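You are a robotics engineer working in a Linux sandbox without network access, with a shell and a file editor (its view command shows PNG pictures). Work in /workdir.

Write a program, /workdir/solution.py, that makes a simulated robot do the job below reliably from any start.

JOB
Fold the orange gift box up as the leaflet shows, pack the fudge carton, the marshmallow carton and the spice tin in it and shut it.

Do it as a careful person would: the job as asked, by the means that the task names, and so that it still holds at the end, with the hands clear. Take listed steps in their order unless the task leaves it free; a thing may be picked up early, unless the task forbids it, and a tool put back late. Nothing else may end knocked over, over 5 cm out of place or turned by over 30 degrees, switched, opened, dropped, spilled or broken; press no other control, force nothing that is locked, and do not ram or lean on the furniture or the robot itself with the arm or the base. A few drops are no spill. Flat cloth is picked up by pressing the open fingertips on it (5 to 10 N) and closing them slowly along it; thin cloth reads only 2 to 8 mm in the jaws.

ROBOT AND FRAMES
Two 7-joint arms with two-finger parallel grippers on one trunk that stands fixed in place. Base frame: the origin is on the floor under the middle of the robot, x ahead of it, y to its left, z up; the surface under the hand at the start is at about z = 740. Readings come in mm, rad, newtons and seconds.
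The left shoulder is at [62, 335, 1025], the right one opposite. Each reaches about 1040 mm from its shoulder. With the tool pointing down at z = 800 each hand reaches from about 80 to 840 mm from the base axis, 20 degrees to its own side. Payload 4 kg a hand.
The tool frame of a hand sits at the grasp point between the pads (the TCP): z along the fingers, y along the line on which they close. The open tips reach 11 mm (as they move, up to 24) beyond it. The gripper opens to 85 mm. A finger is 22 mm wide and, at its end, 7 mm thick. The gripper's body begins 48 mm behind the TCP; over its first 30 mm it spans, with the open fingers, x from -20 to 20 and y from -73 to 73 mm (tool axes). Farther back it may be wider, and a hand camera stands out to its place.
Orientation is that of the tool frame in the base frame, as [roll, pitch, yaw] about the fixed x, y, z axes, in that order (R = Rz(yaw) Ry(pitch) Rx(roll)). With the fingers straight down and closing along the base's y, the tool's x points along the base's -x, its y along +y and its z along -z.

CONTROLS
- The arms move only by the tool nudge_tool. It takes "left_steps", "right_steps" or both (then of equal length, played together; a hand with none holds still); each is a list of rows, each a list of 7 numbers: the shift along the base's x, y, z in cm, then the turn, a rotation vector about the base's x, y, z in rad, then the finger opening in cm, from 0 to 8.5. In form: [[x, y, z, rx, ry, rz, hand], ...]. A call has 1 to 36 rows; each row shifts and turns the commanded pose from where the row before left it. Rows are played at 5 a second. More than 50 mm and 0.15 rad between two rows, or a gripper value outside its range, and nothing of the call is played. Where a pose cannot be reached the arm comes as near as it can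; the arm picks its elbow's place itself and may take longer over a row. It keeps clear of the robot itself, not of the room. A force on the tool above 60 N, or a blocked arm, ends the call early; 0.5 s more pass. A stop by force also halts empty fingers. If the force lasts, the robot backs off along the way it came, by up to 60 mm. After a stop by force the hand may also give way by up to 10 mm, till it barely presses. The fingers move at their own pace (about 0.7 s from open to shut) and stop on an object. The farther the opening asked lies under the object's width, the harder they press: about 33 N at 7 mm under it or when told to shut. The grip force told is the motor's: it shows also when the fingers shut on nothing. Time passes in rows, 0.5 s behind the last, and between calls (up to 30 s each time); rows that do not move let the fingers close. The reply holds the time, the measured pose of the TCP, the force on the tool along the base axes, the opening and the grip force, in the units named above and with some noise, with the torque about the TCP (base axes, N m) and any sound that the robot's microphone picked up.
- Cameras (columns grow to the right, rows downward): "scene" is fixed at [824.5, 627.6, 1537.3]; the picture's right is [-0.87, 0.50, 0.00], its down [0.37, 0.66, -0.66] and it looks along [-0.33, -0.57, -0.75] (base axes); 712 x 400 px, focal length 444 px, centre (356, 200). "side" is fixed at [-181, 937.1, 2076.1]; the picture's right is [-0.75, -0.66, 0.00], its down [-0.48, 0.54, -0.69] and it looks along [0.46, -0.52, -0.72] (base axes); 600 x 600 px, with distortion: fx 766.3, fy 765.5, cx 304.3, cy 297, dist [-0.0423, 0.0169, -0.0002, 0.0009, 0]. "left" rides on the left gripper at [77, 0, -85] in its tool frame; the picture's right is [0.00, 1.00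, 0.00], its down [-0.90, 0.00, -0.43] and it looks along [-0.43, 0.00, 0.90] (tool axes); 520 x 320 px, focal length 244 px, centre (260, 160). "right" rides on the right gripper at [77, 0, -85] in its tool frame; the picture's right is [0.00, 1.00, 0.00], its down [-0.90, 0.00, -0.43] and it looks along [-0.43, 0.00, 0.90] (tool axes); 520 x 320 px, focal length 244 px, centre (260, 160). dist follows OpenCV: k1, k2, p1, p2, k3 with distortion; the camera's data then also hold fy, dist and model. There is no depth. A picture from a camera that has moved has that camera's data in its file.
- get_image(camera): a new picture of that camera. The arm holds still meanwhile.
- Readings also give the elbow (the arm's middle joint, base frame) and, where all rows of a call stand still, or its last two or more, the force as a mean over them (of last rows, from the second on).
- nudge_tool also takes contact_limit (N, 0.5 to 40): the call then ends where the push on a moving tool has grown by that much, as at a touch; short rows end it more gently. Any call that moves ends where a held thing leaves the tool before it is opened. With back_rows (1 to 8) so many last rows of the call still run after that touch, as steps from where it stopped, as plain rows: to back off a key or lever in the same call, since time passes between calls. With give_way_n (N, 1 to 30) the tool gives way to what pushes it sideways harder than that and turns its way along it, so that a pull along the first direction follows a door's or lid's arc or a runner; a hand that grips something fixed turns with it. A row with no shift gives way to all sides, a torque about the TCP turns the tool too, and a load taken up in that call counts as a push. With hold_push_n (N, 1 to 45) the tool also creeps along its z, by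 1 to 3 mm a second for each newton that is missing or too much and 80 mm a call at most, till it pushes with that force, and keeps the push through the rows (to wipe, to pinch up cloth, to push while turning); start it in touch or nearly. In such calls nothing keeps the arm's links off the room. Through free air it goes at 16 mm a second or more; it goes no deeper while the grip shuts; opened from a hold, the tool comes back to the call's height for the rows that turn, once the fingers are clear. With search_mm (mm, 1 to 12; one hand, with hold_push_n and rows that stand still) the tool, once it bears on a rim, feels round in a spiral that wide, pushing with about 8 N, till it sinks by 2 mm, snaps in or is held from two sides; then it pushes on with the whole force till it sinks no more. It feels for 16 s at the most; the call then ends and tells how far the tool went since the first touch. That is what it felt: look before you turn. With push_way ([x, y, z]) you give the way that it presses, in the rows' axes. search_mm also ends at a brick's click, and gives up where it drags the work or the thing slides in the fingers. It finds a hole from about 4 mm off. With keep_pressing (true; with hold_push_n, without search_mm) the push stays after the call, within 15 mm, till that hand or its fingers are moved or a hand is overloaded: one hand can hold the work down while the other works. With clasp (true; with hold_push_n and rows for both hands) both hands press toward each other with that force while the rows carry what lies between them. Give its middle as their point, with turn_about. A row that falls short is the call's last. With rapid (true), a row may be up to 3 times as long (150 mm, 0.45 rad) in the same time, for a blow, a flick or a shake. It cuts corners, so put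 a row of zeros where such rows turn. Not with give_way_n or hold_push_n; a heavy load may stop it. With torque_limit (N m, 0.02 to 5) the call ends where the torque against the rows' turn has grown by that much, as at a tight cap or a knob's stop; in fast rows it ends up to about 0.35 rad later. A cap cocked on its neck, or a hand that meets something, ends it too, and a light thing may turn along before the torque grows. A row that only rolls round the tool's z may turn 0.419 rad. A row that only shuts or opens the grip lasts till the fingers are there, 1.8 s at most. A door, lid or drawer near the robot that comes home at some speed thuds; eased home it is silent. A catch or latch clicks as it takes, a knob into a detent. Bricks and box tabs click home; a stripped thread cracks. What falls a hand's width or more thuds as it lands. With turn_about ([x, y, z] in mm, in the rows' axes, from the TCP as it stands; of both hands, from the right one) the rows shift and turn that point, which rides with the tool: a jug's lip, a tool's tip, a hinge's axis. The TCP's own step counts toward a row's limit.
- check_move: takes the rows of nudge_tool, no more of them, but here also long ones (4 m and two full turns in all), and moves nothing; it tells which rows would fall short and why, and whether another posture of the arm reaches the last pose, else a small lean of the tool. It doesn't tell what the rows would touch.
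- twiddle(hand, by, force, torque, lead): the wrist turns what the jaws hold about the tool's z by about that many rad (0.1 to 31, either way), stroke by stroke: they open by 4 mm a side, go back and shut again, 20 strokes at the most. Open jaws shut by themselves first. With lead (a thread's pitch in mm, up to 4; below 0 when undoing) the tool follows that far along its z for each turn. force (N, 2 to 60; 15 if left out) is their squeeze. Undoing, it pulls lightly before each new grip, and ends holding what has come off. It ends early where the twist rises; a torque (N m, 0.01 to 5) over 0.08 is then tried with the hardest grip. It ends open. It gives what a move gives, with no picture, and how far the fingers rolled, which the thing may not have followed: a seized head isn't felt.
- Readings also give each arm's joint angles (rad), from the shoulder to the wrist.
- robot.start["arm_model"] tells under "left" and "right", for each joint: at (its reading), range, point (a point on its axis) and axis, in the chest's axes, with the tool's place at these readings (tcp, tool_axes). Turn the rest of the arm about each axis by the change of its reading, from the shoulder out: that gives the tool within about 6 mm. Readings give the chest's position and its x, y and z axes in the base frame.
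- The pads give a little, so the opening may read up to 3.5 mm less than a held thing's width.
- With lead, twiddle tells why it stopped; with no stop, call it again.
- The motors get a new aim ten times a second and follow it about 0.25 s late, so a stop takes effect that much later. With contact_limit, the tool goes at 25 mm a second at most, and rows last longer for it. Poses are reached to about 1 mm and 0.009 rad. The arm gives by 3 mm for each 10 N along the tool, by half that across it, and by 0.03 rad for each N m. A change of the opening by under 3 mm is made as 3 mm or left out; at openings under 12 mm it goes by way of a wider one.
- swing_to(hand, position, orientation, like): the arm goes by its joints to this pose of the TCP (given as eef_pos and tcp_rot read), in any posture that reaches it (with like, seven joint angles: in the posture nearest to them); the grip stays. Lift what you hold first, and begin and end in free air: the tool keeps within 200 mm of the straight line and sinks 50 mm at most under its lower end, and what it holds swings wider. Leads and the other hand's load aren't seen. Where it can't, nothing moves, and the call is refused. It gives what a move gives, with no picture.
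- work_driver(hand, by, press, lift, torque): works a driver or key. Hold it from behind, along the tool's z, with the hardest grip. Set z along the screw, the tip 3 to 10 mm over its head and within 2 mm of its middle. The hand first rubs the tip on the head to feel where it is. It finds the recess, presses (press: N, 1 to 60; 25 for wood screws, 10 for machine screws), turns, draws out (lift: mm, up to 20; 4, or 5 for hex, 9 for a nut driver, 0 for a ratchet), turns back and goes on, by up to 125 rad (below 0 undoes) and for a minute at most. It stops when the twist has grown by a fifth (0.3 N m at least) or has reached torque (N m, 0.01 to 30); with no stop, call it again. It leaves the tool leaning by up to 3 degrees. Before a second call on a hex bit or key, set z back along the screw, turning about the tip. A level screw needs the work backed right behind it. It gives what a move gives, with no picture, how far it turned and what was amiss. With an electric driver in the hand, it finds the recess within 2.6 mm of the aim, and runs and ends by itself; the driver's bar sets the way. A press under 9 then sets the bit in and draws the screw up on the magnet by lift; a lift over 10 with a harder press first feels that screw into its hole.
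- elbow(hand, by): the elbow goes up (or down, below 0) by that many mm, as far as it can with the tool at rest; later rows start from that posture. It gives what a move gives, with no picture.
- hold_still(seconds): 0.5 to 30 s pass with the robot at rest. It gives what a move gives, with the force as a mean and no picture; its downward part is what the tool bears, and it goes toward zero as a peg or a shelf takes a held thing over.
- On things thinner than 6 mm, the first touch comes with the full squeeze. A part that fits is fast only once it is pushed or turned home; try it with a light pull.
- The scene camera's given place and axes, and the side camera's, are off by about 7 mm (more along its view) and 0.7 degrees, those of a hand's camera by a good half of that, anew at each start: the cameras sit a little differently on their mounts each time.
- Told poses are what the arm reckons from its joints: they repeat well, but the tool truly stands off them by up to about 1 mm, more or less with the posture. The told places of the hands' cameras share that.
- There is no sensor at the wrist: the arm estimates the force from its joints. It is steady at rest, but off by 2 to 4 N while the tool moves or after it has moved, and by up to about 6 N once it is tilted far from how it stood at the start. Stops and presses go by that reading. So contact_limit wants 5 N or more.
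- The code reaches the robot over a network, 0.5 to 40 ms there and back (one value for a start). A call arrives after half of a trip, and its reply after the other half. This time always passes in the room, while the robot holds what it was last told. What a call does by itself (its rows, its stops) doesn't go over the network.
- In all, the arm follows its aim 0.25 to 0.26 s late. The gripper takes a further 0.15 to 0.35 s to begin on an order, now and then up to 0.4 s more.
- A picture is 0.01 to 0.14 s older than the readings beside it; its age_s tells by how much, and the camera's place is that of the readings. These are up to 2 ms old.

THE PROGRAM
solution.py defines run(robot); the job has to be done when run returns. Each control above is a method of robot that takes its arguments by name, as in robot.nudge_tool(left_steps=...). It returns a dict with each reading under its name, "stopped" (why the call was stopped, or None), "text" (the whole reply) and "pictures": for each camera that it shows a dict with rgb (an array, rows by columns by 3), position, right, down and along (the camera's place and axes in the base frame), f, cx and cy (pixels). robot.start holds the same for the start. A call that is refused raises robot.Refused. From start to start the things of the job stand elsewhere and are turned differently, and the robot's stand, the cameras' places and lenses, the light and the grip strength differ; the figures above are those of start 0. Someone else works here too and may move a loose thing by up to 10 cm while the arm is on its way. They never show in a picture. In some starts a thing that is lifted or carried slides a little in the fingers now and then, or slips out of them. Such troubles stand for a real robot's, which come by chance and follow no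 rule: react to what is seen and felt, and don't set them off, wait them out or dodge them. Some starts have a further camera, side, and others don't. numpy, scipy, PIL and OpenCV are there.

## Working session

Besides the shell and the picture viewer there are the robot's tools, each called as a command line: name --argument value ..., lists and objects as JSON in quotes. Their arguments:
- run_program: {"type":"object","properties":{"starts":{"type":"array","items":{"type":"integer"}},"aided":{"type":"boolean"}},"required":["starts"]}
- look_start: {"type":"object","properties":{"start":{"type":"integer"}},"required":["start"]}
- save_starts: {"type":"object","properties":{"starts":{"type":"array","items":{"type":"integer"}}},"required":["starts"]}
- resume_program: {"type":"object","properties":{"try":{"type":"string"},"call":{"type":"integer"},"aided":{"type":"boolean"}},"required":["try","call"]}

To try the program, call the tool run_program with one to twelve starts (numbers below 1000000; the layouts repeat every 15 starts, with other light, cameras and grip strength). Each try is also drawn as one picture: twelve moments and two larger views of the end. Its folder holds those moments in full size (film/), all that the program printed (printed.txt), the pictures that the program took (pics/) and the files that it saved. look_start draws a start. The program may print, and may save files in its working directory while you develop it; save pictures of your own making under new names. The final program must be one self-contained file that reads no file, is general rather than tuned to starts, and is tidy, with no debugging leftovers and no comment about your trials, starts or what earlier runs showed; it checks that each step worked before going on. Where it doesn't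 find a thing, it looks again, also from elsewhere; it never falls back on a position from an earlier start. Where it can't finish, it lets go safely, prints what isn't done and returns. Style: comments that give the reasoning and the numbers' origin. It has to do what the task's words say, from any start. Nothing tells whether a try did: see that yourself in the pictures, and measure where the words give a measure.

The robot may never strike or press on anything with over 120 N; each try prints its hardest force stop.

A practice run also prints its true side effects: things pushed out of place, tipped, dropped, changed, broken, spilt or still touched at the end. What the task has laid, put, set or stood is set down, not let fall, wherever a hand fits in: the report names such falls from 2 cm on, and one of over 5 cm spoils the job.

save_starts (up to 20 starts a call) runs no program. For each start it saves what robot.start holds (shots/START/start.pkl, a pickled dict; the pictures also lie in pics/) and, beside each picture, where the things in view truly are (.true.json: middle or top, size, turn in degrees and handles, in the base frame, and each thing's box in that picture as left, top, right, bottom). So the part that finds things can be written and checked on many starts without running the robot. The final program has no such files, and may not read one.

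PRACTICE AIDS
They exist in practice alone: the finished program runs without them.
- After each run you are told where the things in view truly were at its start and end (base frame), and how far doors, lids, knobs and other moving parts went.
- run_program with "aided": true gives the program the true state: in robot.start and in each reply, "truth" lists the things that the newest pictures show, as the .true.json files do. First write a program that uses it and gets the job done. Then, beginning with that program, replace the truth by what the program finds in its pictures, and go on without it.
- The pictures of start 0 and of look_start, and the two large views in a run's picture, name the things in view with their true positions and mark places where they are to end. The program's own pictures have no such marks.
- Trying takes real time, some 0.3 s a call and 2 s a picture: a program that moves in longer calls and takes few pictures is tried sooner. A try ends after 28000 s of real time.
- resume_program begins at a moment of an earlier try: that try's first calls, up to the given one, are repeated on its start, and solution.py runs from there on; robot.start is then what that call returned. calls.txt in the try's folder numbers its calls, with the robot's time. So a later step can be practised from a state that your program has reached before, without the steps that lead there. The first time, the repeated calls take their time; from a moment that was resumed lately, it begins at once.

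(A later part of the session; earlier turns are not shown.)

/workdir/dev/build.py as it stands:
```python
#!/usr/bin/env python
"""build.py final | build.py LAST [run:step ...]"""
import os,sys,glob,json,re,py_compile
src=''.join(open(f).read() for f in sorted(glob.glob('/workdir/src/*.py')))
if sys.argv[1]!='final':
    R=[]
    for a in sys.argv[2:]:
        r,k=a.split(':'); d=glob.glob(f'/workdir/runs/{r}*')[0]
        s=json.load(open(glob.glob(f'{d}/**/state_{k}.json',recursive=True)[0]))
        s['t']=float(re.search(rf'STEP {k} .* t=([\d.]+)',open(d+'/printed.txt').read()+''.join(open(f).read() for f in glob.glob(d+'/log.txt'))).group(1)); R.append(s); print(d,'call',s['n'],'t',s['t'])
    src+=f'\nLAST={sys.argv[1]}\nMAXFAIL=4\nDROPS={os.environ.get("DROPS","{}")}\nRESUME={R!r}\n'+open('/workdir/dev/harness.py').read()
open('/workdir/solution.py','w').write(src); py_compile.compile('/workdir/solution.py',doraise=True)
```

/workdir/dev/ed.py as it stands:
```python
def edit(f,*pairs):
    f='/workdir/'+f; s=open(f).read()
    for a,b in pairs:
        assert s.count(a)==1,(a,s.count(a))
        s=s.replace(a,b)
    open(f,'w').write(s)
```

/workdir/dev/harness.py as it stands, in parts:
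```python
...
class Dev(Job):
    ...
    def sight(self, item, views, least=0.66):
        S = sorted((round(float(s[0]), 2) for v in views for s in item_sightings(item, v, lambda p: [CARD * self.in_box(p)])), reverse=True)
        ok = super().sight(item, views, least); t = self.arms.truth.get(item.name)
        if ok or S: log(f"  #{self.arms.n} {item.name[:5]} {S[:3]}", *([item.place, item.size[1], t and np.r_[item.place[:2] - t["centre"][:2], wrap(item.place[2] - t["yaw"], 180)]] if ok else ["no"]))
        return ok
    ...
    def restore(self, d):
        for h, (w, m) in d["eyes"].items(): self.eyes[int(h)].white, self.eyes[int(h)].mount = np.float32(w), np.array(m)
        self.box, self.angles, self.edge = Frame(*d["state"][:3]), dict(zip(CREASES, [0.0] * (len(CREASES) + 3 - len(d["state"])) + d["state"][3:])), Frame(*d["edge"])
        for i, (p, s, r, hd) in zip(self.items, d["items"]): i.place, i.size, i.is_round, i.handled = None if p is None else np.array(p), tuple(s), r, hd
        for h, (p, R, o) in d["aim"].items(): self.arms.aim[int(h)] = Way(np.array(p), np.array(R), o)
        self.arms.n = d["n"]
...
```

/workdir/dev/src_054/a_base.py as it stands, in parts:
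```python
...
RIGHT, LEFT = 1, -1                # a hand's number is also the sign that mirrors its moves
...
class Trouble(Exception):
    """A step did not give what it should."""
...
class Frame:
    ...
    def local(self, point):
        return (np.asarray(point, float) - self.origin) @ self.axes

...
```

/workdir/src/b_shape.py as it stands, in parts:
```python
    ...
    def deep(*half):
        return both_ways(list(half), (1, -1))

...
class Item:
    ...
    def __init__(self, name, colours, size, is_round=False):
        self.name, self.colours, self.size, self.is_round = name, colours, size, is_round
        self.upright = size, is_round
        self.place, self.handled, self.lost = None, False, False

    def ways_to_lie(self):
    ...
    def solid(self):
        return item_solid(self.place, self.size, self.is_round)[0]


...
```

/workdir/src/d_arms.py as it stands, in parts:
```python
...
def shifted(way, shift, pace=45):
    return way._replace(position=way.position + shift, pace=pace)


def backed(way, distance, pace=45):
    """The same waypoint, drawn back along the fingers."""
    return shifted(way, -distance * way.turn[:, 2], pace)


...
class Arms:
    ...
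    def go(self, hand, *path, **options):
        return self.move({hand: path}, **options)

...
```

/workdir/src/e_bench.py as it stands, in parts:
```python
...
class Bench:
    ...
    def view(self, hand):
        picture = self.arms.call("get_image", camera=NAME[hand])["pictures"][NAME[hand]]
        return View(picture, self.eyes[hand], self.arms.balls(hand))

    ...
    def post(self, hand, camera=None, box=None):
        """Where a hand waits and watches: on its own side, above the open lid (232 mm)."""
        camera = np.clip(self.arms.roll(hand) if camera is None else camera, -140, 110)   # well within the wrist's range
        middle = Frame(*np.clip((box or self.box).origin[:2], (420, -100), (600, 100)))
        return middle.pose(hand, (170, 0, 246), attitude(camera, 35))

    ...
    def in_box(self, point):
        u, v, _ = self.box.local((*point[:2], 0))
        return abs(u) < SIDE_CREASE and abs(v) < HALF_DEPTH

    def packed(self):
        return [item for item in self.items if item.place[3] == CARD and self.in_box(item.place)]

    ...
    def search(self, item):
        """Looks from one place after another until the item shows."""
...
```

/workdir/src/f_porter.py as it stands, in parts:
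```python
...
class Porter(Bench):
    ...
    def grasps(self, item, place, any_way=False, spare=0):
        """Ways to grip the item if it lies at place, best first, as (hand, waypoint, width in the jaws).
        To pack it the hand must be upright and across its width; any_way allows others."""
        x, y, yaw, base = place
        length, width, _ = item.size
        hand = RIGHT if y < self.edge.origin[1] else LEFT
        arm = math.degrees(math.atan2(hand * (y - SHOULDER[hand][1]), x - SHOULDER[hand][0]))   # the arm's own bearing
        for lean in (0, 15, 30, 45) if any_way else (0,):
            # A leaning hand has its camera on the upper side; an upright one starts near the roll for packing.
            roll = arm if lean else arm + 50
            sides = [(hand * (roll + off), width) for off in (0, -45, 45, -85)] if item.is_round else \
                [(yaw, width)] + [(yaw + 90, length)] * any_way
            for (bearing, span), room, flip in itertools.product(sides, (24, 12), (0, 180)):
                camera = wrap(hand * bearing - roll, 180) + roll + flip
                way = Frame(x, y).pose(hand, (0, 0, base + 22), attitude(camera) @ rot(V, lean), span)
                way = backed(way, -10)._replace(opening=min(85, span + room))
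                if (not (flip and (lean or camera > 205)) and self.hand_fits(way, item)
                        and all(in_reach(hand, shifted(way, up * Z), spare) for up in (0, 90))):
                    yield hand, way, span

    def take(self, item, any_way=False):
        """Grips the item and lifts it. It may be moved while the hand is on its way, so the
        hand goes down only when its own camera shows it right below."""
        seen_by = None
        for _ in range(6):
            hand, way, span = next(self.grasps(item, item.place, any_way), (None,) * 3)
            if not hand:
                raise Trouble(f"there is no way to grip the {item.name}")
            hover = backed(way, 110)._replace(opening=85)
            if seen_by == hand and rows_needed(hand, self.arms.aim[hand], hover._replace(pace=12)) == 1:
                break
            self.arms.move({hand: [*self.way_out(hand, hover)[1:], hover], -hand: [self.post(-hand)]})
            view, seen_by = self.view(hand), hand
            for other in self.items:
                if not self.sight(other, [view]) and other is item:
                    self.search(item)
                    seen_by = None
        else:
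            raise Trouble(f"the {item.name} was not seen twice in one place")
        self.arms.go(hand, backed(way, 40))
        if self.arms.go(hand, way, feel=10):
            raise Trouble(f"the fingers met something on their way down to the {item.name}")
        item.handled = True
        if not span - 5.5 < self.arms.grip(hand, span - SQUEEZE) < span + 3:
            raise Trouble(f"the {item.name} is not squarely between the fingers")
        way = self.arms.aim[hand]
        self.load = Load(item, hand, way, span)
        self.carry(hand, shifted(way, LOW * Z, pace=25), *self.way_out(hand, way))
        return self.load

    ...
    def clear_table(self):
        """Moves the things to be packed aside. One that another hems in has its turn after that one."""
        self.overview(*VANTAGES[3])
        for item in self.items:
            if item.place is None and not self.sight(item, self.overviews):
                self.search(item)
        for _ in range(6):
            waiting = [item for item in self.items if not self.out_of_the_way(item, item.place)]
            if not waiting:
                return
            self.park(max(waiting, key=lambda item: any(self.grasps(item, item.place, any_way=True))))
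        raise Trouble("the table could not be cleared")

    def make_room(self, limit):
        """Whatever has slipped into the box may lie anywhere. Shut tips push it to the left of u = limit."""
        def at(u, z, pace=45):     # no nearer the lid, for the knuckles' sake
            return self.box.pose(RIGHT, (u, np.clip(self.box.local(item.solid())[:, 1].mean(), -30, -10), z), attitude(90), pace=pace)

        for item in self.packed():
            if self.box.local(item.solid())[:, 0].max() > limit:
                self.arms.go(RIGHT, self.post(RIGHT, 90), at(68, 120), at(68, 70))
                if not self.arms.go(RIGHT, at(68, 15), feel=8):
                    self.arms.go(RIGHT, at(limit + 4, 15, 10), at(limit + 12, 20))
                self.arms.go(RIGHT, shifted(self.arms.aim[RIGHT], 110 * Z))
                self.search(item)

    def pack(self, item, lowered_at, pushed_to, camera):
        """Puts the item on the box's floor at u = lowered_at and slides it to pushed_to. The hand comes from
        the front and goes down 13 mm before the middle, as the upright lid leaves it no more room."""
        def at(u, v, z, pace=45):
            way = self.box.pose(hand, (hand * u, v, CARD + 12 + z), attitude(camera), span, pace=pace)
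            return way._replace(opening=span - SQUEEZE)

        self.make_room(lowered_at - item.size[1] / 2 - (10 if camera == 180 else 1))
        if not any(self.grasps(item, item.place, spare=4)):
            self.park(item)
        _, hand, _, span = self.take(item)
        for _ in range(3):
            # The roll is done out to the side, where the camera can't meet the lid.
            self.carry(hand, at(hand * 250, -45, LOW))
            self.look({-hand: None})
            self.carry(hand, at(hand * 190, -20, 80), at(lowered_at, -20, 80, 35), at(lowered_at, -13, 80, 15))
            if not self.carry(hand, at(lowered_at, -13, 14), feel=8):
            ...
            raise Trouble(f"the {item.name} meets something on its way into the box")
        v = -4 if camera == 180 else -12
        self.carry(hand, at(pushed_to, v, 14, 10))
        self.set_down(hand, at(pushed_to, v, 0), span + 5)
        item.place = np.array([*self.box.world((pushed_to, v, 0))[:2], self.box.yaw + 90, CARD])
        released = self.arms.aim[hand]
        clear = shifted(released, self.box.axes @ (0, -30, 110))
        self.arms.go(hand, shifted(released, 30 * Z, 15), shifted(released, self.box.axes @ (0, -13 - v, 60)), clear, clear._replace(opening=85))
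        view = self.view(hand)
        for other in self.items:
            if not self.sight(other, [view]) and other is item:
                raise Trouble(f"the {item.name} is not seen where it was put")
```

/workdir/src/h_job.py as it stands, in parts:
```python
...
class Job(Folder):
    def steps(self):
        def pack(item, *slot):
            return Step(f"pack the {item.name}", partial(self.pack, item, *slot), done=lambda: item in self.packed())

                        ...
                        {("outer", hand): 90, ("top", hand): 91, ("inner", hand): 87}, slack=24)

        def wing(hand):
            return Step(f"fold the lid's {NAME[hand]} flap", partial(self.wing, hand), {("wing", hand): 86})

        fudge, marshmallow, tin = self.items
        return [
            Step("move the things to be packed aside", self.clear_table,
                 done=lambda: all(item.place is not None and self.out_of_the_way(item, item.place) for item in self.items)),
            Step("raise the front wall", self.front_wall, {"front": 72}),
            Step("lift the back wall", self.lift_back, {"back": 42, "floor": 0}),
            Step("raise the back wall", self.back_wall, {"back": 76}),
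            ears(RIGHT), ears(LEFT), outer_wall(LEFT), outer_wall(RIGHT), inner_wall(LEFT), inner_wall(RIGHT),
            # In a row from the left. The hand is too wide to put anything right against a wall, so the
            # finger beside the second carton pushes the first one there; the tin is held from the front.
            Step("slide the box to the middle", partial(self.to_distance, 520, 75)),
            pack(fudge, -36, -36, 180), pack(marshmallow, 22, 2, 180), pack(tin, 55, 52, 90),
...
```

resume_program --try "054_start72" --call 276 --aided true

```text
start 72: the program ran to its end; ended at 746 s after 101 calls; force stops 0; side effects: gift mallows was dropped, not set down; gift spice was dropped, not set down; marshmallow carton was let fall 7 cm into its place; spice tin was let fall 7 cm into its place; picture: runs/055_start72/film.png
truly, at the start (base frame, mm): orange gift box middle [599.0, -17.0, 741.0], turned -165.0 degrees; fudge carton middle [688.0, 300.0, 755.0], turned 166.0 degrees; orange gift box inside top [600.0, -21.0, 743.0], turned -165.0 degrees; marshmallow carton middle [652.0, 200.0, 756.0], turned -10.0 degrees; spice tin middle [595.0, -392.0, 756.0], turned 50.0 degrees; orange gift box right lid wing middle [540.0, -220.0, 741.0], turned to 0.0 degrees (shut 90.0, open 0.0); orange gift box right back ear middle [503.0, -135.0, 741.0], turned to 0.0 degrees (shut 90.0, open 0.0); orange gift box lid middle [645.0, -191.0, 741.0], turned to -0.0 degrees (shut 90.0, open 0.0); orange gift box back wall middle [622.0, -105.0, 741.0], turned to -0.0 degrees (shut 90.0, open 0.0); orange gift box right outer wall middle [475.0, -50.0, 741.0], turned to -0.0 degrees (shut 90.0, open 0.0); orange gift box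 right wall top middle [444.0, -59.0, 741.0], turned to -0.0 degrees (shut 90.0, open 0.0); orange gift box right inner wall middle [413.0, -67.0, 741.0], turned to -0.0 degrees (shut 90.0, open 0.0); orange gift box tuck flap middle [667.0, -273.0, 741.0], turned to -0.0 degrees (shut 90.0, open 0.0); orange gift box right front ear middle [457.0, 37.0, 741.0], turned to -0.0 degrees (shut 90.0, open 0.0); orange gift box front wall middle [575.0, 70.0, 741.0], turned to 0.0 degrees (shut 90.0, open 0.0); orange gift box left lid wing middle [750.0, -164.0, 741.0], turned to 0.0 degrees (shut 90.0, open 0.0)
truly, at the end (base frame, mm): orange gift box middle [519.0, 1.0, 741.0], turned -90.0 degrees; fudge carton middle [513.0, 39.0, 758.0], turned 0.0 degrees; orange gift box inside top [523.0, 1.0, 743.0], turned -90.0 degrees; marshmallow carton middle [501.0, -7.0, 759.0], turned -179.0 degrees; spice tin middle [502.0, -54.0, 767.0], turned -176.0 degrees; orange gift box left lid wing middle [580.0, 109.0, 861.0], turned to 10.2 degrees (shut 90.0, open 0.0); orange gift box right lid wing middle [584.0, -107.0, 861.0], turned to -1.1 degrees (shut 90.0, open 0.0); orange gift box tuck flap middle [586.0, 1.0, 945.0], turned to -0.0 degrees (shut 90.0, open 0.0); orange gift box left wall top middle [520.0, 96.0, 800.0], turned to 83.9 degrees (shut 90.0, open 0.0); orange gift box right wall top middle [519.0, -94.0, 799.0], turned to 93.5 degrees (shut 90.0, open 0.0); orange gift box lid middle [583.0, 1.0, 859.0], turned to -1.0 degrees (shut 90.0, open 0.0); orange gift box left outer wall middle [520.0, 100.0, 771.0], turned to 89.5 degrees (shut 90.0, open 0.0); orange gift box right outer wall middle [519.0, -97.0, 771.0], turned to 89.5 degrees (shut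 90.0, open 0.0); orange gift box left inner wall middle [520.0, 93.0, 772.0], turned to 95.4 degrees (shut 90.0, open 0.0); orange gift box right inner wall middle [519.0, -90.0, 771.0], turned to 85.8 degrees (shut 90.0, open 0.0); orange gift box left front ear middle [485.0, 96.0, 769.0], turned to 89.5 degrees (shut 90.0, open 0.0)
truly, parts that move: orange gift box right lid wing turns from 90 (shut) to 0 (open) degrees: 0 at the start, -1.2 to 0.1 on the way, -1.1 at the end; orange gift box right back ear turns from 90 (shut) to 0 (open) degrees: 0 at the start, 0 to 157.8 on the way, 89.5 at the end; orange gift box lid turns from 90 (shut) to 0 (open) degrees: -0 at the start, -1.4 to 9.1 on the way, -1 at the end; orange gift box back wall turns from 90 (shut) to 0 (open) degrees: -0 at the start, -0.9 to 133.4 on the way, 89.3 at the end; orange gift box right outer wall turns from 90 (shut) to 0 (open) degrees: -0 at the start, -0 to 92.8 on the way, 89.5 at the end; orange gift box right wall top turns from 90 (shut) to 0 (open) degrees: -0 at the start, -0 to 98.8 on the way, 93.5 at the end; orange gift box right inner wall turns from 90 (shut) to 0 (open) degrees: -0 at the start, -0 to 109 on the way, 85.8 at the end; orange gift box tuck flap turns from 90 (shut) to 0 (open) degrees: -0 at the start, -0 to -0 on the way, -0 at the end
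DROP marsh -40 # 311 -> [-42.  -18.1  49. ] yaw -178.0 tilt 0 fresh True
pack the marshmallow carton: the marshmallow carton has slipped from the fingers
pack the marshmallow carton: not done yet
DROP marsh 12 # 338 -> [  8.1 -17.5  19. ] yaw -179.0 tilt 0 fresh True
pack the marshmallow carton: the marshmallow carton has slipped from the fingers
DROP spice 78 # 365 -> [ 52.7 -16.7  27. ] yaw -176.0 tilt 92 fresh True
pack the spice tin: the spice tin has slipped from the fingers
STEP 14 END #377 t=746.00 real=202
```

```bash
cd /workdir; cat runs/055_start72/log.txt | cut -c1-170; grep -c "not seen where" runs/05*/log.txt | grep -v ":0"
```

```text
STEP 11 pack the fudge carton #276 t=577.40 real=0
  #278 fudge [0.81, 0.81, 0.81] [699.  399.7 -14.1   0. ] 42 [ 2.  -1.3 -0.1]
  #278 marsh [0.85, 0.85, 0.63] [579.4 398.8 -10.5   0. ] 42 [ 2.4 -1.2 -0.5]
  #285 look q0.99 at [518.6   1.3 -90.1] err[-0.4  0.3 -0.1] fr92 ba88 Rfe93 Rbe91 Ro87/90 Rt92/94 Ri87 Lfe97/90 Lbe90/90 Lw10/10 Lo92/90 Lt95/84 Li87/95
  #289 set_down:868 TEXT ["stopped in row 6 (left hand): the force on the tool changed by as much as was asked; the commanded pose now lies on the row's line, as far alon
  #292 fudge [0.77, 0.62, 0.57] [511.5  38.   -0.6   3. ] 42 [-1.5 -1.  -0.6]
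  #295 look q0.99 at [519.   -0.3 -90.2] err[ 0.  -1.3 -0.2] fr91 ba89 Rfe93 Rbe91/90 Ro90/90 Rt92/94 Ri87/86 Lfe97 Lbe90 Lw10/10 Lo91/90 Lt95/84 Li87/95
STEP 12 pack the marshmallow carton #295 t=624.40 real=56
  #297 fudge [0.51, 0.39, 0.36] no
  #297 marsh [0.78, 0.78, 0.56] [578.1 398.8 -10.2   0. ] 42 [ 1.1 -1.2 -0.2]
  #304 look q0.99 at [518.    0.9 -90.2] err[-1.  -0.1 -0.2] fr92 ba88 Rfe93 Rbe91 Ro87/90 Rt92/94 Ri87 Lfe97/90 Lbe90/90 Lw10/10 Lo92/90 Lt95/84 Li87/95
DROP marsh -40 # 311 -> [-42.  -18.1  49. ] yaw -178.0 tilt 0 fresh True
pack the marshmallow carton: the marshmallow carton has slipped from the fingers
  #319 look q0.99 at [518.7  -0.3 -90.2] err[-0.3 -1.3 -0.2] fr91 ba89 Rfe93/90 Rbe90 Ro91/90 Rt93/94 Ri87/86 Lfe97 Lbe89 Lw10/10 Lo91/90 Lt95/84 Li87/95
  #322 marsh [0.81, 0.81, 0.76] [498.9  43.2   2.1  33. ] 42 [-1.1  0.2  0.1]
pack the marshmallow carton: not done yet
  #324 fudge [0.38, 0.35, 0.31] no
  #324 marsh [0.67, 0.67, 0.64] [498.2  41.8   2.1  33. ] 42 [-1.8 -1.2  0.1]
  #331 look q0.97 at [518.5   1.  -90.2] err[-0.5 -0.  -0.2] fr91 ba88 Rfe93 Rbe90 Ro87/90 Rt92/94 Ri87 Lfe97/90 Lbe89/90 Lw10/10 Lo92/90 Lt95/84 Li87/95
DROP marsh 12 # 338 -> [  8.1 -17.5  19. ] yaw -179.0 tilt 0 fresh True
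pack the marshmallow carton: the marshmallow carton has slipped from the fingers
  #346 look q0.98 at [519.   -0.1 -90.3] err[-0.  -1.1 -0.3] fr91 ba89 Rfe93 Rbe90/90 Ro91/90 Rt93/94 Ri87/86 Lfe96 Lbe89 Lw10/10 Lo91/90 Lt95/84 Li87/95
  #349 marsh [0.9, 0.9, 0.86] [500.   -7.9   0.6   3. ] 42 [-1.  -0.9 -0.4]
STEP 13 pack the spice tin #349 t=706.40 real=151
  #351 fudge [0.43, 0.43, 0.42] no
  #351 spice [0.75, 0.75] [ 595.3 -392.     0.     0. ] 49 [  0.3   0.  -50. ]
  #358 look q1.00 at [518.8  -1.3 -90.1] err[-0.2 -2.3 -0.1] fr92 ba88 Rfe93/90 Rbe90/90 Ro92/90 Rt93/94 Ri87/86 Lfe96 Lbe89 Lw10/10 Lo88/90 Lt95/84 Li87
DROP spice 78 # 365 -> [ 52.7 -16.7  27. ] yaw -176.0 tilt 92 fresh True
pack the spice tin: the spice tin has slipped from the fingers
  #374 look q0.99 at [518.8  -0.1 -90.2] err[-0.2 -1.1 -0.2] fr92 ba88 Rfe93 Rbe90 Ro90/90 Rt93/94 Ri87/86 Lfe96/90 Lbe89 Lw10/10 Lo91/90 Lt95/84 Li87/95
  #377 spice [0.72, 0.68, 0.65] [499.2 -47.4   0.    3. ] 49 [-2.8  6.6 -4. ]
STEP 14 END #377 t=746.00 real=202
```

View /workdir/runs/055_start72/film.png

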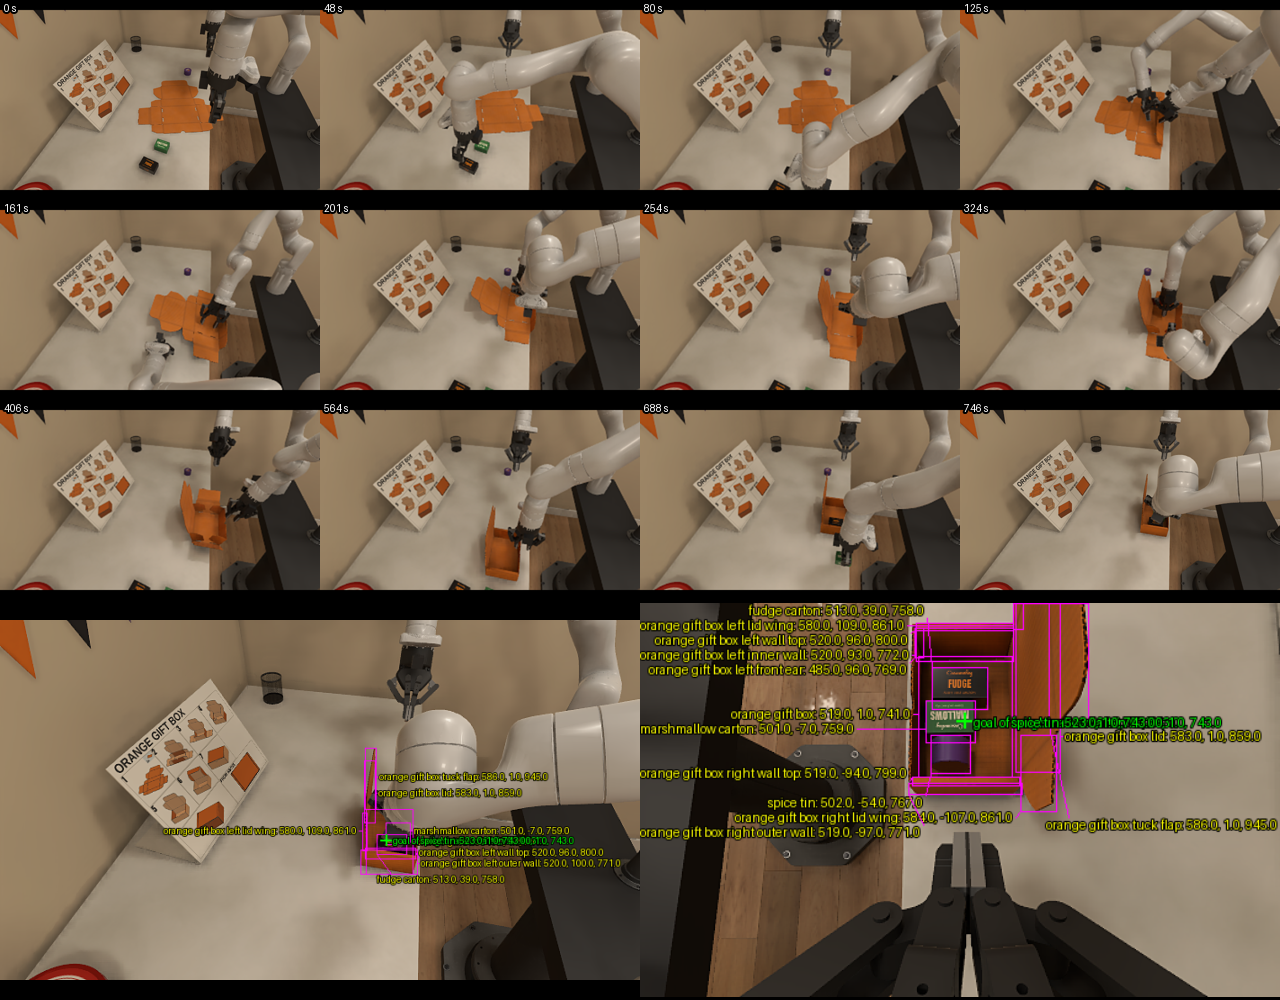

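```bash
cd /workdir; python - <<'EOF'
import sys; sys.path.insert(0,'/workdir/dev')
from ed import edit
edit('src/b_shape.py',
('''        self.place, self.handled, self.lost = None, False, False
''','''        self.place, self.lost, self.handled = None, True, False
'''))
edit('src/f_porter.py',
('''if any_way else (0,):''','''if any_way and not self.in_box(place) else (0,):'''),
('''        self.arms.go(hand, backed(way, 40))
''','''        self.arms.go(hand, backed(way, 52))
'''),
('''            if item.place is None and not self.sight(item, self.overviews):''','''            if item.lost and (item.handled or not self.sight(item, self.overviews)):'''),
('''    def make_room(self, limit):
        """Whatever has slipped into the box may lie anywhere. Shut tips push it to the left of u = limit."""
''','''    def push_left(self, item, limit):
        """A thing that has slipped into the box may lie anywhere. Shut tips push it to the left of u = limit."""
'''),
('''        for item in self.packed():
            if self.box.local(item.solid())[:, 0].max() > limit:
                self.arms.go(RIGHT, self.post(RIGHT, 90), at(68, 120), at(68, 70))
                if not self.arms.go(RIGHT, at(68, 15), feel=8):
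                    self.arms.go(RIGHT, at(limit + 4, 15, 10), at(limit + 12, 20))
                self.arms.go(RIGHT, shifted(self.arms.aim[RIGHT], 110 * Z))
                self.search(item)
''','''        if self.box.local(item.solid())[:, 0].max() > limit:
            self.arms.go(RIGHT, self.post(RIGHT, 90), at(68, 120), at(68, 70))
            if not self.arms.go(RIGHT, at(68, 15), feel=8):
                self.arms.go(RIGHT, at(limit + 4, 15, 10), at(limit + 12, 20))
            self.arms.go(RIGHT, shifted(self.arms.aim[RIGHT], 110 * Z))
            self.search(item)
'''),
('''        self.make_room(lowered_at - item.size[1] / 2 - (10 if camera == 180 else 1))
''','''        if item.lost:              # if it has fallen into the box, it stays there only where it can't be taken up again
            self.search(item)
        for other in self.packed():
            if other is not item:
                self.push_left(other, lowered_at - item.size[1] / 2 - (10 if camera == 180 else 1))
'''),
('''        view = self.view(hand)
        for other in self.items:
            if not self.sight(other, [view]) and other is item:
                raise Trouble(f"the {item.name} is not seen where it was put")
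''','''        view = self.view(hand)
        for other in self.items:
            self.sight(other, [view])
'''))
edit('src/h_job.py',
('''done=lambda: item in self.packed())''','''done=lambda: not item.lost and item in self.packed())'''),
('''all(item.place is not None and self.out''','''all(not item.lost and self.out'''),
('''            for item in self.items:
                if item.lost:
                    self.search(item)
''',''))
edit('dev/harness.py',('''tuple(s), r, hd
''','''tuple(s), r, hd; i.lost = p is None
'''))
EOF
DROPS='{"fudge":[-80],"marsh":[-5],"spice":[55]}' python dev/build.py 13 054_start72:11
```

```text
/workdir/runs/054_start72 call 276 t 577.2
```

resume_program --try "054_start72" --call 276 --aided true

```text
start 72: the program ran to its end; ended at 719 s after 97 calls; force stops 0; side effects: gift fudge was dropped, not set down; gift mallows was dropped, not set down; gift spice was dropped, not set down; fudge carton was let fall 7 cm into its place; marshmallow carton was let fall 8 cm into its place; spice tin was let fall 7 cm into its place; picture: runs/056_start72/film.png
truly, at the start (base frame, mm): orange gift box middle [599.0, -17.0, 741.0], turned -165.0 degrees; fudge carton middle [688.0, 300.0, 755.0], turned 166.0 degrees; orange gift box inside top [600.0, -21.0, 743.0], turned -165.0 degrees; marshmallow carton middle [652.0, 200.0, 756.0], turned -10.0 degrees; spice tin middle [595.0, -392.0, 756.0], turned 50.0 degrees; orange gift box right lid wing middle [540.0, -220.0, 741.0], turned to 0.0 degrees (shut 90.0, open 0.0); orange gift box right back ear middle [503.0, -135.0, 741.0], turned to 0.0 degrees (shut 90.0, open 0.0); orange gift box lid middle [645.0, -191.0, 741.0], turned to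 -0.0 degrees (shut 90.0, open 0.0); orange gift box back wall middle [622.0, -105.0, 741.0], turned to -0.0 degrees (shut 90.0, open 0.0); orange gift box right outer wall middle [475.0, -50.0, 741.0], turned to -0.0 degrees (shut 90.0, open 0.0); orange gift box right wall top middle [444.0, -59.0, 741.0], turned to -0.0 degrees (shut 90.0, open 0.0); orange gift box right inner wall middle [413.0, -67.0, 741.0], turned to -0.0 degrees (shut 90.0, open 0.0); orange gift box tuck flap middle [667.0, -273.0, 741.0], turned to -0.0 degrees (shut 90.0, open 0.0); orange gift box right front ear middle [457.0, 37.0, 741.0], turned to -0.0 degrees (shut 90.0, open 0.0); orange gift box front wall middle [575.0, 70.0, 741.0], turned to 0.0 degrees (shut 90.0, open 0.0); orange gift box left lid wing middle [750.0, -164.0, 741.0], turned to 0.0 degrees (shut 90.0, open 0.0)
truly, at the end (base frame, mm): orange gift box middle [519.0, 1.0, 741.0], turned -90.0 degrees; fudge carton middle [497.0, 65.0, 764.0], turned 0.0 degrees; orange gift box inside top [523.0, 1.0, 743.0], turned -90.0 degrees; marshmallow carton middle [494.0, 10.0, 759.0], turned 178.0 degrees; spice tin middle [500.0, -58.0, 759.0], turned 105.0 degrees; orange gift box left lid wing middle [580.0, 109.0, 861.0], turned to 10.2 degrees (shut 90.0, open 0.0); orange gift box right lid wing middle [584.0, -107.0, 861.0], turned to -1.1 degrees (shut 90.0, open 0.0); orange gift box tuck flap middle [586.0, 1.0, 945.0], turned to -0.0 degrees (shut 90.0, open 0.0); orange gift box left wall top middle [519.0, 96.0, 800.0], turned to 83.9 degrees (shut 90.0, open 0.0); orange gift box right wall top middle [519.0, -94.0, 799.0], turned to 93.5 degrees (shut 90.0, open 0.0); orange gift box lid middle [584.0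, 1.0, 859.0], turned to -1.1 degrees (shut 90.0, open 0.0); orange gift box left outer wall middle [519.0, 100.0, 771.0], turned to 89.5 degrees (shut 90.0, open 0.0); orange gift box left inner wall middle [519.0, 93.0, 772.0], turned to 95.4 degrees (shut 90.0, open 0.0); orange gift box right outer wall middle [519.0, -97.0, 771.0], turned to 89.5 degrees (shut 90.0, open 0.0); orange gift box right inner wall middle [519.0, -90.0, 771.0], turned to 85.8 degrees (shut 90.0, open 0.0); orange gift box left back ear middle [554.0, 96.0, 770.0], turned to 89.5 degrees (shut 90.0, open 0.0)
truly, parts that move: orange gift box right lid wing turns from 90 (shut) to 0 (open) degrees: 0 at the start, -1.1 to 0 on the way, -1.1 at the end; orange gift box right back ear turns from 90 (shut) to 0 (open) degrees: 0 at the start, 0 to 89.5 on the way, 89.5 at the end; orange gift box lid turns from 90 (shut) to 0 (open) degrees: -0 at the start, -1.1 to -0 on the way, -1.1 at the end; orange gift box back wall turns from 90 (shut) to 0 (open) degrees: -0 at the start, -0 to 89.2 on the way, 89.2 at the end; orange gift box right outer wall turns from 90 (shut) to 0 (open) degrees: -0 at the start, -0 to 89.5 on the way, 89.5 at the end; orange gift box right wall top turns from 90 (shut) to 0 (open) degrees: -0 at the start, -0 to 93.5 on the way, 93.5 at the end; orange gift box right inner wall turns from 90 (shut) to 0 (open) degrees: -0 at the start, -0 to 85.8 on the way, 85.8 at the end; orange gift box tuck flap turns from 90 (shut) to 0 (open) degrees: -0 at the start, -0 to -0 on the way, -0 at the end
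DROP fudge -80 # 292 -> [-63.9 -21.8  24. ] yaw 0.0 tilt 90 fresh True
pack the fudge carton: the fudge carton has slipped from the fingers
pack the fudge carton: not done yet
pack the fudge carton: there is no way to grip the fudge carton
DROP marsh -5 # 324 -> [ -8.5 -24.3  19. ] yaw 178.0 tilt 0 fresh True
pack the marshmallow carton: the marshmallow carton has slipped from the fingers
pack the marshmallow carton: not done yet
pack the marshmallow carton: there is no way to grip the marshmallow carton
DROP spice 55 # 357 -> [ 56.7 -18.7  19. ] yaw 105.0 tilt 0 fresh True
pack the spice tin: the spice tin has slipped from the fingers
pack the spice tin: not done yet
pack the spice tin: there is no way to grip the spice tin
STEP 14 END #373 t=718.50 real=184
```

```bash
cd /workdir; cat runs/056_start72/log.txt | grep -v " look " | cut -c1-170
```

```text
STEP 11 pack the fudge carton #276 t=577.40 real=0
  #278 fudge [0.8, 0.8, 0.8] [698.3 399.6 -14.4   0. ] 42 [ 1.3 -1.4 -0.4]
  #278 marsh [0.85, 0.85, 0.63] [578.2 398.8 -10.5   0. ] 42 [ 1.2 -1.2 -0.5]
DROP fudge -80 # 292 -> [-63.9 -21.8  24. ] yaw 0.0 tilt 90 fresh True
pack the fudge carton: the fudge carton has slipped from the fingers
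pack the fudge carton: not done yet
  #303 fudge [0.82, 0.82, 0.78] [495.8  65.2   0.9   3. ] 30 [-1.2  0.2  0.9]
pack the fudge carton: there is no way to grip the fudge carton
STEP 12 pack the marshmallow carton #308 t=628.80 real=75
  #310 fudge [0.34, 0.3, 0.26] no
  #310 marsh [0.75, 0.75, 0.57] [578.4 399.8  -9.9   0. ] 42 [ 1.4 -0.2  0.1]
DROP marsh -5 # 324 -> [ -8.5 -24.3  19. ] yaw 178.0 tilt 0 fresh True
pack the marshmallow carton: the marshmallow carton has slipped from the fingers
pack the marshmallow carton: not done yet
  #336 marsh [0.89, 0.89, 0.86] [492.9   9.7  -2.4   3. ] 42 [-1.1 -0.3 -0.4]
pack the marshmallow carton: there is no way to grip the marshmallow carton
STEP 13 pack the spice tin #341 t=677.60 real=132
  #343 fudge [0.55, 0.46, 0.42] no
  #343 spice [0.75, 0.75] [ 595.6 -392.1    0.     0. ] 49 [  0.6  -0.1 -50. ]
DROP spice 55 # 357 -> [ 56.7 -18.7  19. ] yaw 105.0 tilt 0 fresh True
pack the spice tin: the spice tin has slipped from the fingers
pack the spice tin: not done yet
  #368 spice [0.85, 0.85, 0.84] [499.3 -57.5   0.    3. ] 49 [-0.7  0.5 75. ]
pack the spice tin: there is no way to grip the spice tin
STEP 14 END #373 t=718.50 real=184
```

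```bash
cd /workdir; DROPS='{"fudge":[-108],"marsh":[24],"spice":[106]}' python dev/build.py 13 054_start72:11
```

```text
/workdir/runs/054_start72 call 276 t 577.2
```

resume_program --try "054_start72" --call 276 --aided true

```text
start 72: the program ran to its end; ended at 812 s after 137 calls; force stops 0; side effects: gift mallows was dropped, not set down; marshmallow carton was let fall 7 cm into its place; picture: runs/057_start72/film.png
truly, at the start (base frame, mm): orange gift box middle [599.0, -17.0, 741.0], turned -165.0 degrees; fudge carton middle [688.0, 300.0, 755.0], turned 166.0 degrees; orange gift box inside top [600.0, -21.0, 743.0], turned -165.0 degrees; marshmallow carton middle [652.0, 200.0, 756.0], turned -10.0 degrees; spice tin middle [595.0, -392.0, 756.0], turned 50.0 degrees; orange gift box right lid wing middle [540.0, -220.0, 741.0], turned to 0.0 degrees (shut 90.0, open 0.0); orange gift box right back ear middle [503.0, -135.0, 741.0], turned to 0.0 degrees (shut 90.0, open 0.0); orange gift box lid middle [645.0, -191.0, 741.0], turned to -0.0 degrees (shut 90.0, open 0.0); orange gift box back wall middle [622.0, -105.0, 741.0], turned to -0.0 degrees (shut 90.0, open 0.0); orange gift box right outer wall middle [475.0, -50.0, 741.0], turned to -0.0 degrees (shut 90.0, open 0.0); orange gift box right wall top middle [444.0, -59.0, 741.0], turned to -0.0 degrees (shut 90.0, open 0.0); orange gift box right inner wall middle [413.0, -67.0, 741.0], turned to -0.0 degrees (shut 90.0, open 0.0); orange gift box tuck flap middle [667.0, -273.0, 741.0], turned to -0.0 degrees (shut 90.0, open 0.0); orange gift box right front ear middle [457.0, 37.0, 741.0], turned to -0.0 degrees (shut 90.0, open 0.0); orange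 gift box front wall middle [575.0, 70.0, 741.0], turned to 0.0 degrees (shut 90.0, open 0.0); orange gift box left lid wing middle [750.0, -164.0, 741.0], turned to 0.0 degrees (shut 90.0, open 0.0)
truly, at the end (base frame, mm): orange gift box middle [519.0, -1.0, 741.0], turned -90.0 degrees; fudge carton middle [516.0, 37.0, 758.0], turned 0.0 degrees; orange gift box inside top [523.0, -1.0, 743.0], turned -90.0 degrees; marshmallow carton middle [497.0, -5.0, 759.0], turned 179.0 degrees; spice tin middle [510.0, -54.0, 759.0], turned -61.0 degrees; orange gift box left lid wing middle [580.0, 107.0, 861.0], turned to 10.2 degrees (shut 90.0, open 0.0); orange gift box right lid wing middle [584.0, -109.0, 861.0], turned to -1.1 degrees (shut 90.0, open 0.0); orange gift box tuck flap middle [586.0, -1.0, 945.0], turned to -0.0 degrees (shut 90.0, open 0.0); orange gift box left wall top middle [519.0, 94.0, 800.0], turned to 83.8 degrees (shut 90.0, open 0.0); orange gift box right wall top middle [520.0, -96.0, 799.0], turned to 93.4 degrees (shut 90.0, open 0.0); orange gift box lid middle [584.0, -1.0, 859.0], turned to -1.1 degrees (shut 90.0, open 0.0); orange gift box left outer wall middle [519.0, 98.0, 771.0], turned to 89.5 degrees (shut 90.0, open 0.0); orange gift box right outer wall middle [520.0, -99.0, 771.0], turned to 89.5 degrees (shut 90.0, open 0.0); orange gift box left inner wall middle [519.0, 91.0, 772.0], turned to 95.4 degrees (shut 90.0, open 0.0); orange gift box right inner wall middle [520.0, -92.0, 771.0], turned to 85.9 degrees (shut 90.0, open 0.0); orange gift box left back ear middle [554.0, 94.0, 770.0], turned to 89.5 degrees (shut 90.0, open 0.0)
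truly, parts that move: orange gift box right lid wing turns from 90 (shut) to 0 (open) degrees: 0 at the start, -1.1 to 0 on the way, -1.1 at the end; orange gift box right back ear turns from 90 (shut) to 0 (open) degrees: 0 at the start, 0 to 89.5 on the way, 89.5 at the end; orange gift box lid turns from 90 (shut) to 0 (open) degrees: -0 at the start, -1.1 to -0 on the way, -1.1 at the end; orange gift box back wall turns from 90 (shut) to 0 (open) degrees: -0 at the start, -0 to 89.3 on the way, 89.3 at the end; orange gift box right outer wall turns from 90 (shut) to 0 (open) degrees: -0 at the start, -0 to 89.5 on the way, 89.5 at the end; orange gift box right wall top turns from 90 (shut) to 0 (open) degrees: -0 at the start, -0 to 93.5 on the way, 93.4 at the end; orange gift box right inner wall turns from 90 (shut) to 0 (open) degrees: -0 at the start, -0 to 85.9 on the way, 85.9 at the end; orange gift box tuck flap turns from 90 (shut) to 0 (open) degrees: -0 at the start, -0 to -0 on the way, -0 at the end
DROP fudge -108 # 292 -> [-154.8  -20.9   15. ] yaw 5.0 tilt 180 fresh True
pack the fudge carton: the fudge carton has slipped from the fingers
pack the fudge carton: not done yet
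DROP marsh 24 # 338 -> [ 22.9 -20.3  19. ] yaw 172.0 tilt 0 fresh True
pack the marshmallow carton: the marshmallow carton has slipped from the fingers
pack the marshmallow carton: not done yet
pack the marshmallow carton: there is no way to grip the marshmallow carton
DROP spice 106 # 377 -> [166.6 -23.7  16. ] yaw -81.0 tilt 180 fresh True
pack the spice tin: the spice tin has slipped from the fingers
pack the spice tin: not done yet
STEP 14 END #413 t=811.50 real=293
```

```bash
cd /workdir; cat runs/057_start72/log.txt | grep -v " look " | cut -c1-170
```

```text
STEP 11 pack the fudge carton #276 t=577.40 real=0
  #278 fudge [0.79, 0.79, 0.79] [698.7 399.3 -14.1   0. ] 42 [ 1.7 -1.7 -0.1]
  #278 marsh [0.85, 0.85, 0.63] [578.3 398.7  -9.9   0. ] 42 [ 1.3 -1.3  0.1]
DROP fudge -108 # 292 -> [-154.8  -20.9   15. ] yaw 5.0 tilt 180 fresh True
pack the fudge carton: the fudge carton has slipped from the fingers
pack the fudge carton: not done yet
  #303 fudge [0.72, 0.55, 0.52] [498.3 153.9   5.1   0. ] 42 [ 0.3 -2.1  0.1]
  #305 fudge [0.83, 0.83, 0.55] [496.2 154.    5.1   0. ] 42 [-1.8 -2.   0.1]
  #305 marsh [0.8, 0.8, 0.56] [574.2 396.   -9.6   0. ] 42 [-2.8 -4.   0.4]
  #316 set_down:868 TEXT ["stopped in row 6 (left hand): the force on the tool changed by as much as was asked; the commanded pose now lies on the row's line, as far alon
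  #319 fudge [0.79, 0.78, 0.53] [514.4  35.9   0.    3. ] 42 [-1.6 -1.1  0. ]
STEP 12 pack the marshmallow carton #322 t=661.80 real=104
  #324 fudge [0.37, 0.36, 0.3] no
  #324 marsh [0.76, 0.76, 0.59] [578.5 399.2 -10.5   0. ] 42 [ 1.5 -0.8 -0.5]
DROP marsh 24 # 338 -> [ 22.9 -20.3  19. ] yaw 172.0 tilt 0 fresh True
pack the marshmallow carton: the marshmallow carton has slipped from the fingers
pack the marshmallow carton: not done yet
  #349 marsh [0.88, 0.88, 0.85] [497.1 -23.5  -7.5   3. ] 42 [-0.9 -0.5  0.5]
pack the marshmallow carton: there is no way to grip the marshmallow carton
STEP 13 pack the spice tin #354 t=706.40 real=160
  #361 marsh [0.88, 0.88, 0.85] [496.3  -6.1  -0.6   3. ] 42 [-0.7 -1.1  0.4]
  #363 fudge [0.51, 0.49, 0.42] no
  #363 spice [0.74, 0.74] [ 595.4 -391.2    0.     0. ] 49 [  0.4   0.8 -50. ]
DROP spice 106 # 377 -> [166.6 -23.7  16. ] yaw -81.0 tilt 180 fresh True
pack the spice tin: the spice tin has slipped from the fingers
pack the spice tin: not done yet
  #388 spice [0.43, 0.37] no
  #391 spice [0.33, 0.29] no
  #394 spice [0.8, 0.44] [ 495.6 -170.6    0.     0. ] 49 [-0.4 -0.6 81. ]
  #396 fudge [0.48, 0.44, 0.42] no
  #396 spice [0.74, 0.74, 0.39] [ 495.4 -169.9    0.     0. ] 49 [-0.6  0.1 81. ]
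  #407 set_down:868 TEXT ["stopped in row 6 (right hand): the force on the tool changed by as much as was asked; the commanded pose now lies on the row's line, as far alo
  #410 fudge [0.55, 0.54, 0.54] no
  #410 marsh [0.88, 0.88, 0.72] [496.8  -4.6  -0.9   3. ] 42 [-0.2  0.4  0.1]
  #410 spice [0.84, 0.84, 0.51] [509.7 -54.2   0.    3. ] 49 [-0.3 -0.2 61. ]
STEP 14 END #413 t=811.50 real=293
```

```bash
cd /workdir; python - <<'EOF'
import sys; sys.path.insert(0,'/workdir/dev')
from ed import edit
edit('src/f_porter.py',
('''            for (bearing, span), room, flip in itertools.product(sides, (24, 12), (0, 180)):
''','''            # Where it is tight, the fingers open less, and at last go less deep.
            for (room, depth), (bearing, span), flip in itertools.product(((24, 10), (12, 10), (8, 3)), sides, (0, 180)):
'''),
('''backed(way, -10)._replace''','''backed(way, -depth)._replace'''))
EOF
DROPS='{"fudge":[-36],"marsh":[22, -5],"spice":[93]}' python dev/build.py 13 054_start72:11
```

```text
/workdir/runs/054_start72 call 276 t 577.2
```

resume_program --try "054_start72" --call 276 --aided true

```text
start 72: the program ran to its end; ended at 1026 s after 252 calls; force stops 0; side effects: gift fudge was dropped, not set down; gift mallows was dropped, not set down; fudge carton was let fall 7 cm into its place; marshmallow carton was let fall 7 cm into its place; picture: runs/058_start72/film.png
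truly, at the start (base frame, mm): orange gift box middle [599.0, -17.0, 741.0], turned -165.0 degrees; fudge carton middle [688.0, 300.0, 755.0], turned 166.0 degrees; orange gift box inside top [600.0, -21.0, 743.0], turned -165.0 degrees; marshmallow carton middle [652.0, 200.0, 756.0], turned -10.0 degrees; spice tin middle [595.0, -392.0, 756.0], turned 50.0 degrees; orange gift box right lid wing middle [540.0, -220.0, 741.0], turned to 0.0 degrees (shut 90.0, open 0.0); orange gift box right back ear middle [503.0, -135.0, 741.0], turned to 0.0 degrees (shut 90.0, open 0.0); orange gift box lid middle [645.0, -191.0, 741.0], turned to -0.0 degrees (shut 90.0, open 0.0); orange gift box back wall middle [622.0, -105.0, 741.0], turned to -0.0 degrees (shut 90.0, open 0.0); orange gift box right outer wall middle [475.0, -50.0, 741.0], turned to -0.0 degrees (shut 90.0, open 0.0); orange gift box right wall top middle [444.0, -59.0, 741.0], turned to -0.0 degrees (shut 90.0, open 0.0); orange gift box right inner wall middle [413.0, -67.0, 741.0], turned to -0.0 degrees (shut 90.0, open 0.0); orange gift box tuck flap middle [667.0, -273.0, 741.0], turned to -0.0 degrees (shut 90.0, open 0.0); orange gift box right front ear middle [457.0, 37.0, 741.0], turned to -0.0 degrees (shut 90.0, open 0.0); orange gift box front wall middle [575.0, 70.0, 741.0], turned to 0.0 degrees (shut 90.0, open 0.0); orange gift box left lid wing middle [750.0, -164.0, 741.0], turned to 0.0 degrees (shut 90.0, open 0.0)
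truly, at the end (base frame, mm): orange gift box middle [519.0, 1.0, 741.0], turned -90.0 degrees; fudge carton middle [516.0, 45.0, 758.0], turned 0.0 degrees; orange gift box inside top [523.0, 1.0, 743.0], turned -90.0 degrees; marshmallow carton middle [516.0, -3.0, 764.0], turned 180.0 degrees; spice tin middle [500.0, -94.0, 817.0], turned 101.0 degrees; orange gift box left lid wing middle [580.0, 109.0, 861.0], turned to 10.2 degrees (shut 90.0, open 0.0); orange gift box right lid wing middle [584.0, -107.0, 861.0], turned to -1.1 degrees (shut 90.0, open 0.0); orange gift box tuck flap middle [586.0, 1.0, 945.0], turned to -0.0 degrees (shut 90.0, open 0.0); orange gift box left wall top middle [520.0, 97.0, 800.0], turned to 83.9 degrees (shut 90.0, open 0.0); orange gift box right wall top middle [519.0, -94.0, 799.0], turned to 93.5 degrees (shut 90.0, open 0.0); orange gift box lid middle [583.0, 1.0, 859.0], turned to -1.1 degrees (shut 90.0, open 0.0); orange gift box left outer wall middle [520.0, 100.0, 771.0], turned to 89.5 degrees (shut 90.0, open 0.0); orange gift box right outer wall middle [519.0, -97.0, 771.0], turned to 89.5 degrees (shut 90.0, open 0.0); orange gift box left inner wall middle [520.0, 93.0, 772.0], turned to 95.4 degrees (shut 90.0, open 0.0); orange gift box right inner wall middle [519.0, -90.0, 771.0], turned to 85.8 degrees (shut 90.0, open 0.0); orange gift box left back ear middle [554.0, 96.0, 770.0], turned to 89.5 degrees (shut 90.0, open 0.0)
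truly, parts that move: orange gift box right lid wing turns from 90 (shut) to 0 (open) degrees: 0 at the start, -1.1 to 0 on the way, -1.1 at the end; orange gift box right back ear turns from 90 (shut) to 0 (open) degrees: 0 at the start, 0 to 89.5 on the way, 89.5 at the end; orange gift box lid turns from 90 (shut) to 0 (open) degrees: -0 at the start, -1.1 to -0 on the way, -1.1 at the end; orange gift box back wall turns from 90 (shut) to 0 (open) degrees: -0 at the start, -0 to 89.3 on the way, 89.3 at the end; orange gift box right outer wall turns from 90 (shut) to 0 (open) degrees: -0 at the start, -0 to 89.5 on the way, 89.5 at the end; orange gift box right wall top turns from 90 (shut) to 0 (open) degrees: -0 at the start, -0 to 93.5 on the way, 93.5 at the end; orange gift box right inner wall turns from 90 (shut) to 0 (open) degrees: -0 at the start, -0 to 85.8 on the way, 85.8 at the end; orange gift box tuck flap turns from 90 (shut) to 0 (open) degrees: -0 at the start, -0 to -0 on the way, -0 at the end
DROP fudge -36 # 292 -> [-38.8 -19.7  18. ] yaw 2.0 tilt 0 fresh True
pack the fudge carton: the fudge carton has slipped from the fingers
pack the fudge carton: not done yet
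DROP marsh 22 # 338 -> [ 20.7 -20.8  19. ] yaw -175.0 tilt 0 fresh True
pack the marshmallow carton: the marshmallow carton has slipped from the fingers
pack the marshmallow carton: not done yet
DROP marsh -5 # 365 -> [ 23.7 -18.7  24. ] yaw 179.0 tilt 90 fresh True
pack the marshmallow carton: the marshmallow carton has slipped from the fingers
pack the marshmallow carton: not done yet
DROP spice 93 # 411 -> [ 92.8 -18.6  77. ] yaw 101.0 tilt 3 fresh True
pack the spice tin: the spice tin has slipped from the fingers
pack the spice tin: not done yet
pack the spice tin: the spice tin was not seen twice in one place
pack the spice tin: not done yet
pack the spice tin: the spice tin was not seen twice in one place
pack the spice tin: not done yet
pack the spice tin: the spice tin was not seen twice in one place
pack the spice tin: not done yet
STOPPED four tries have failed
```

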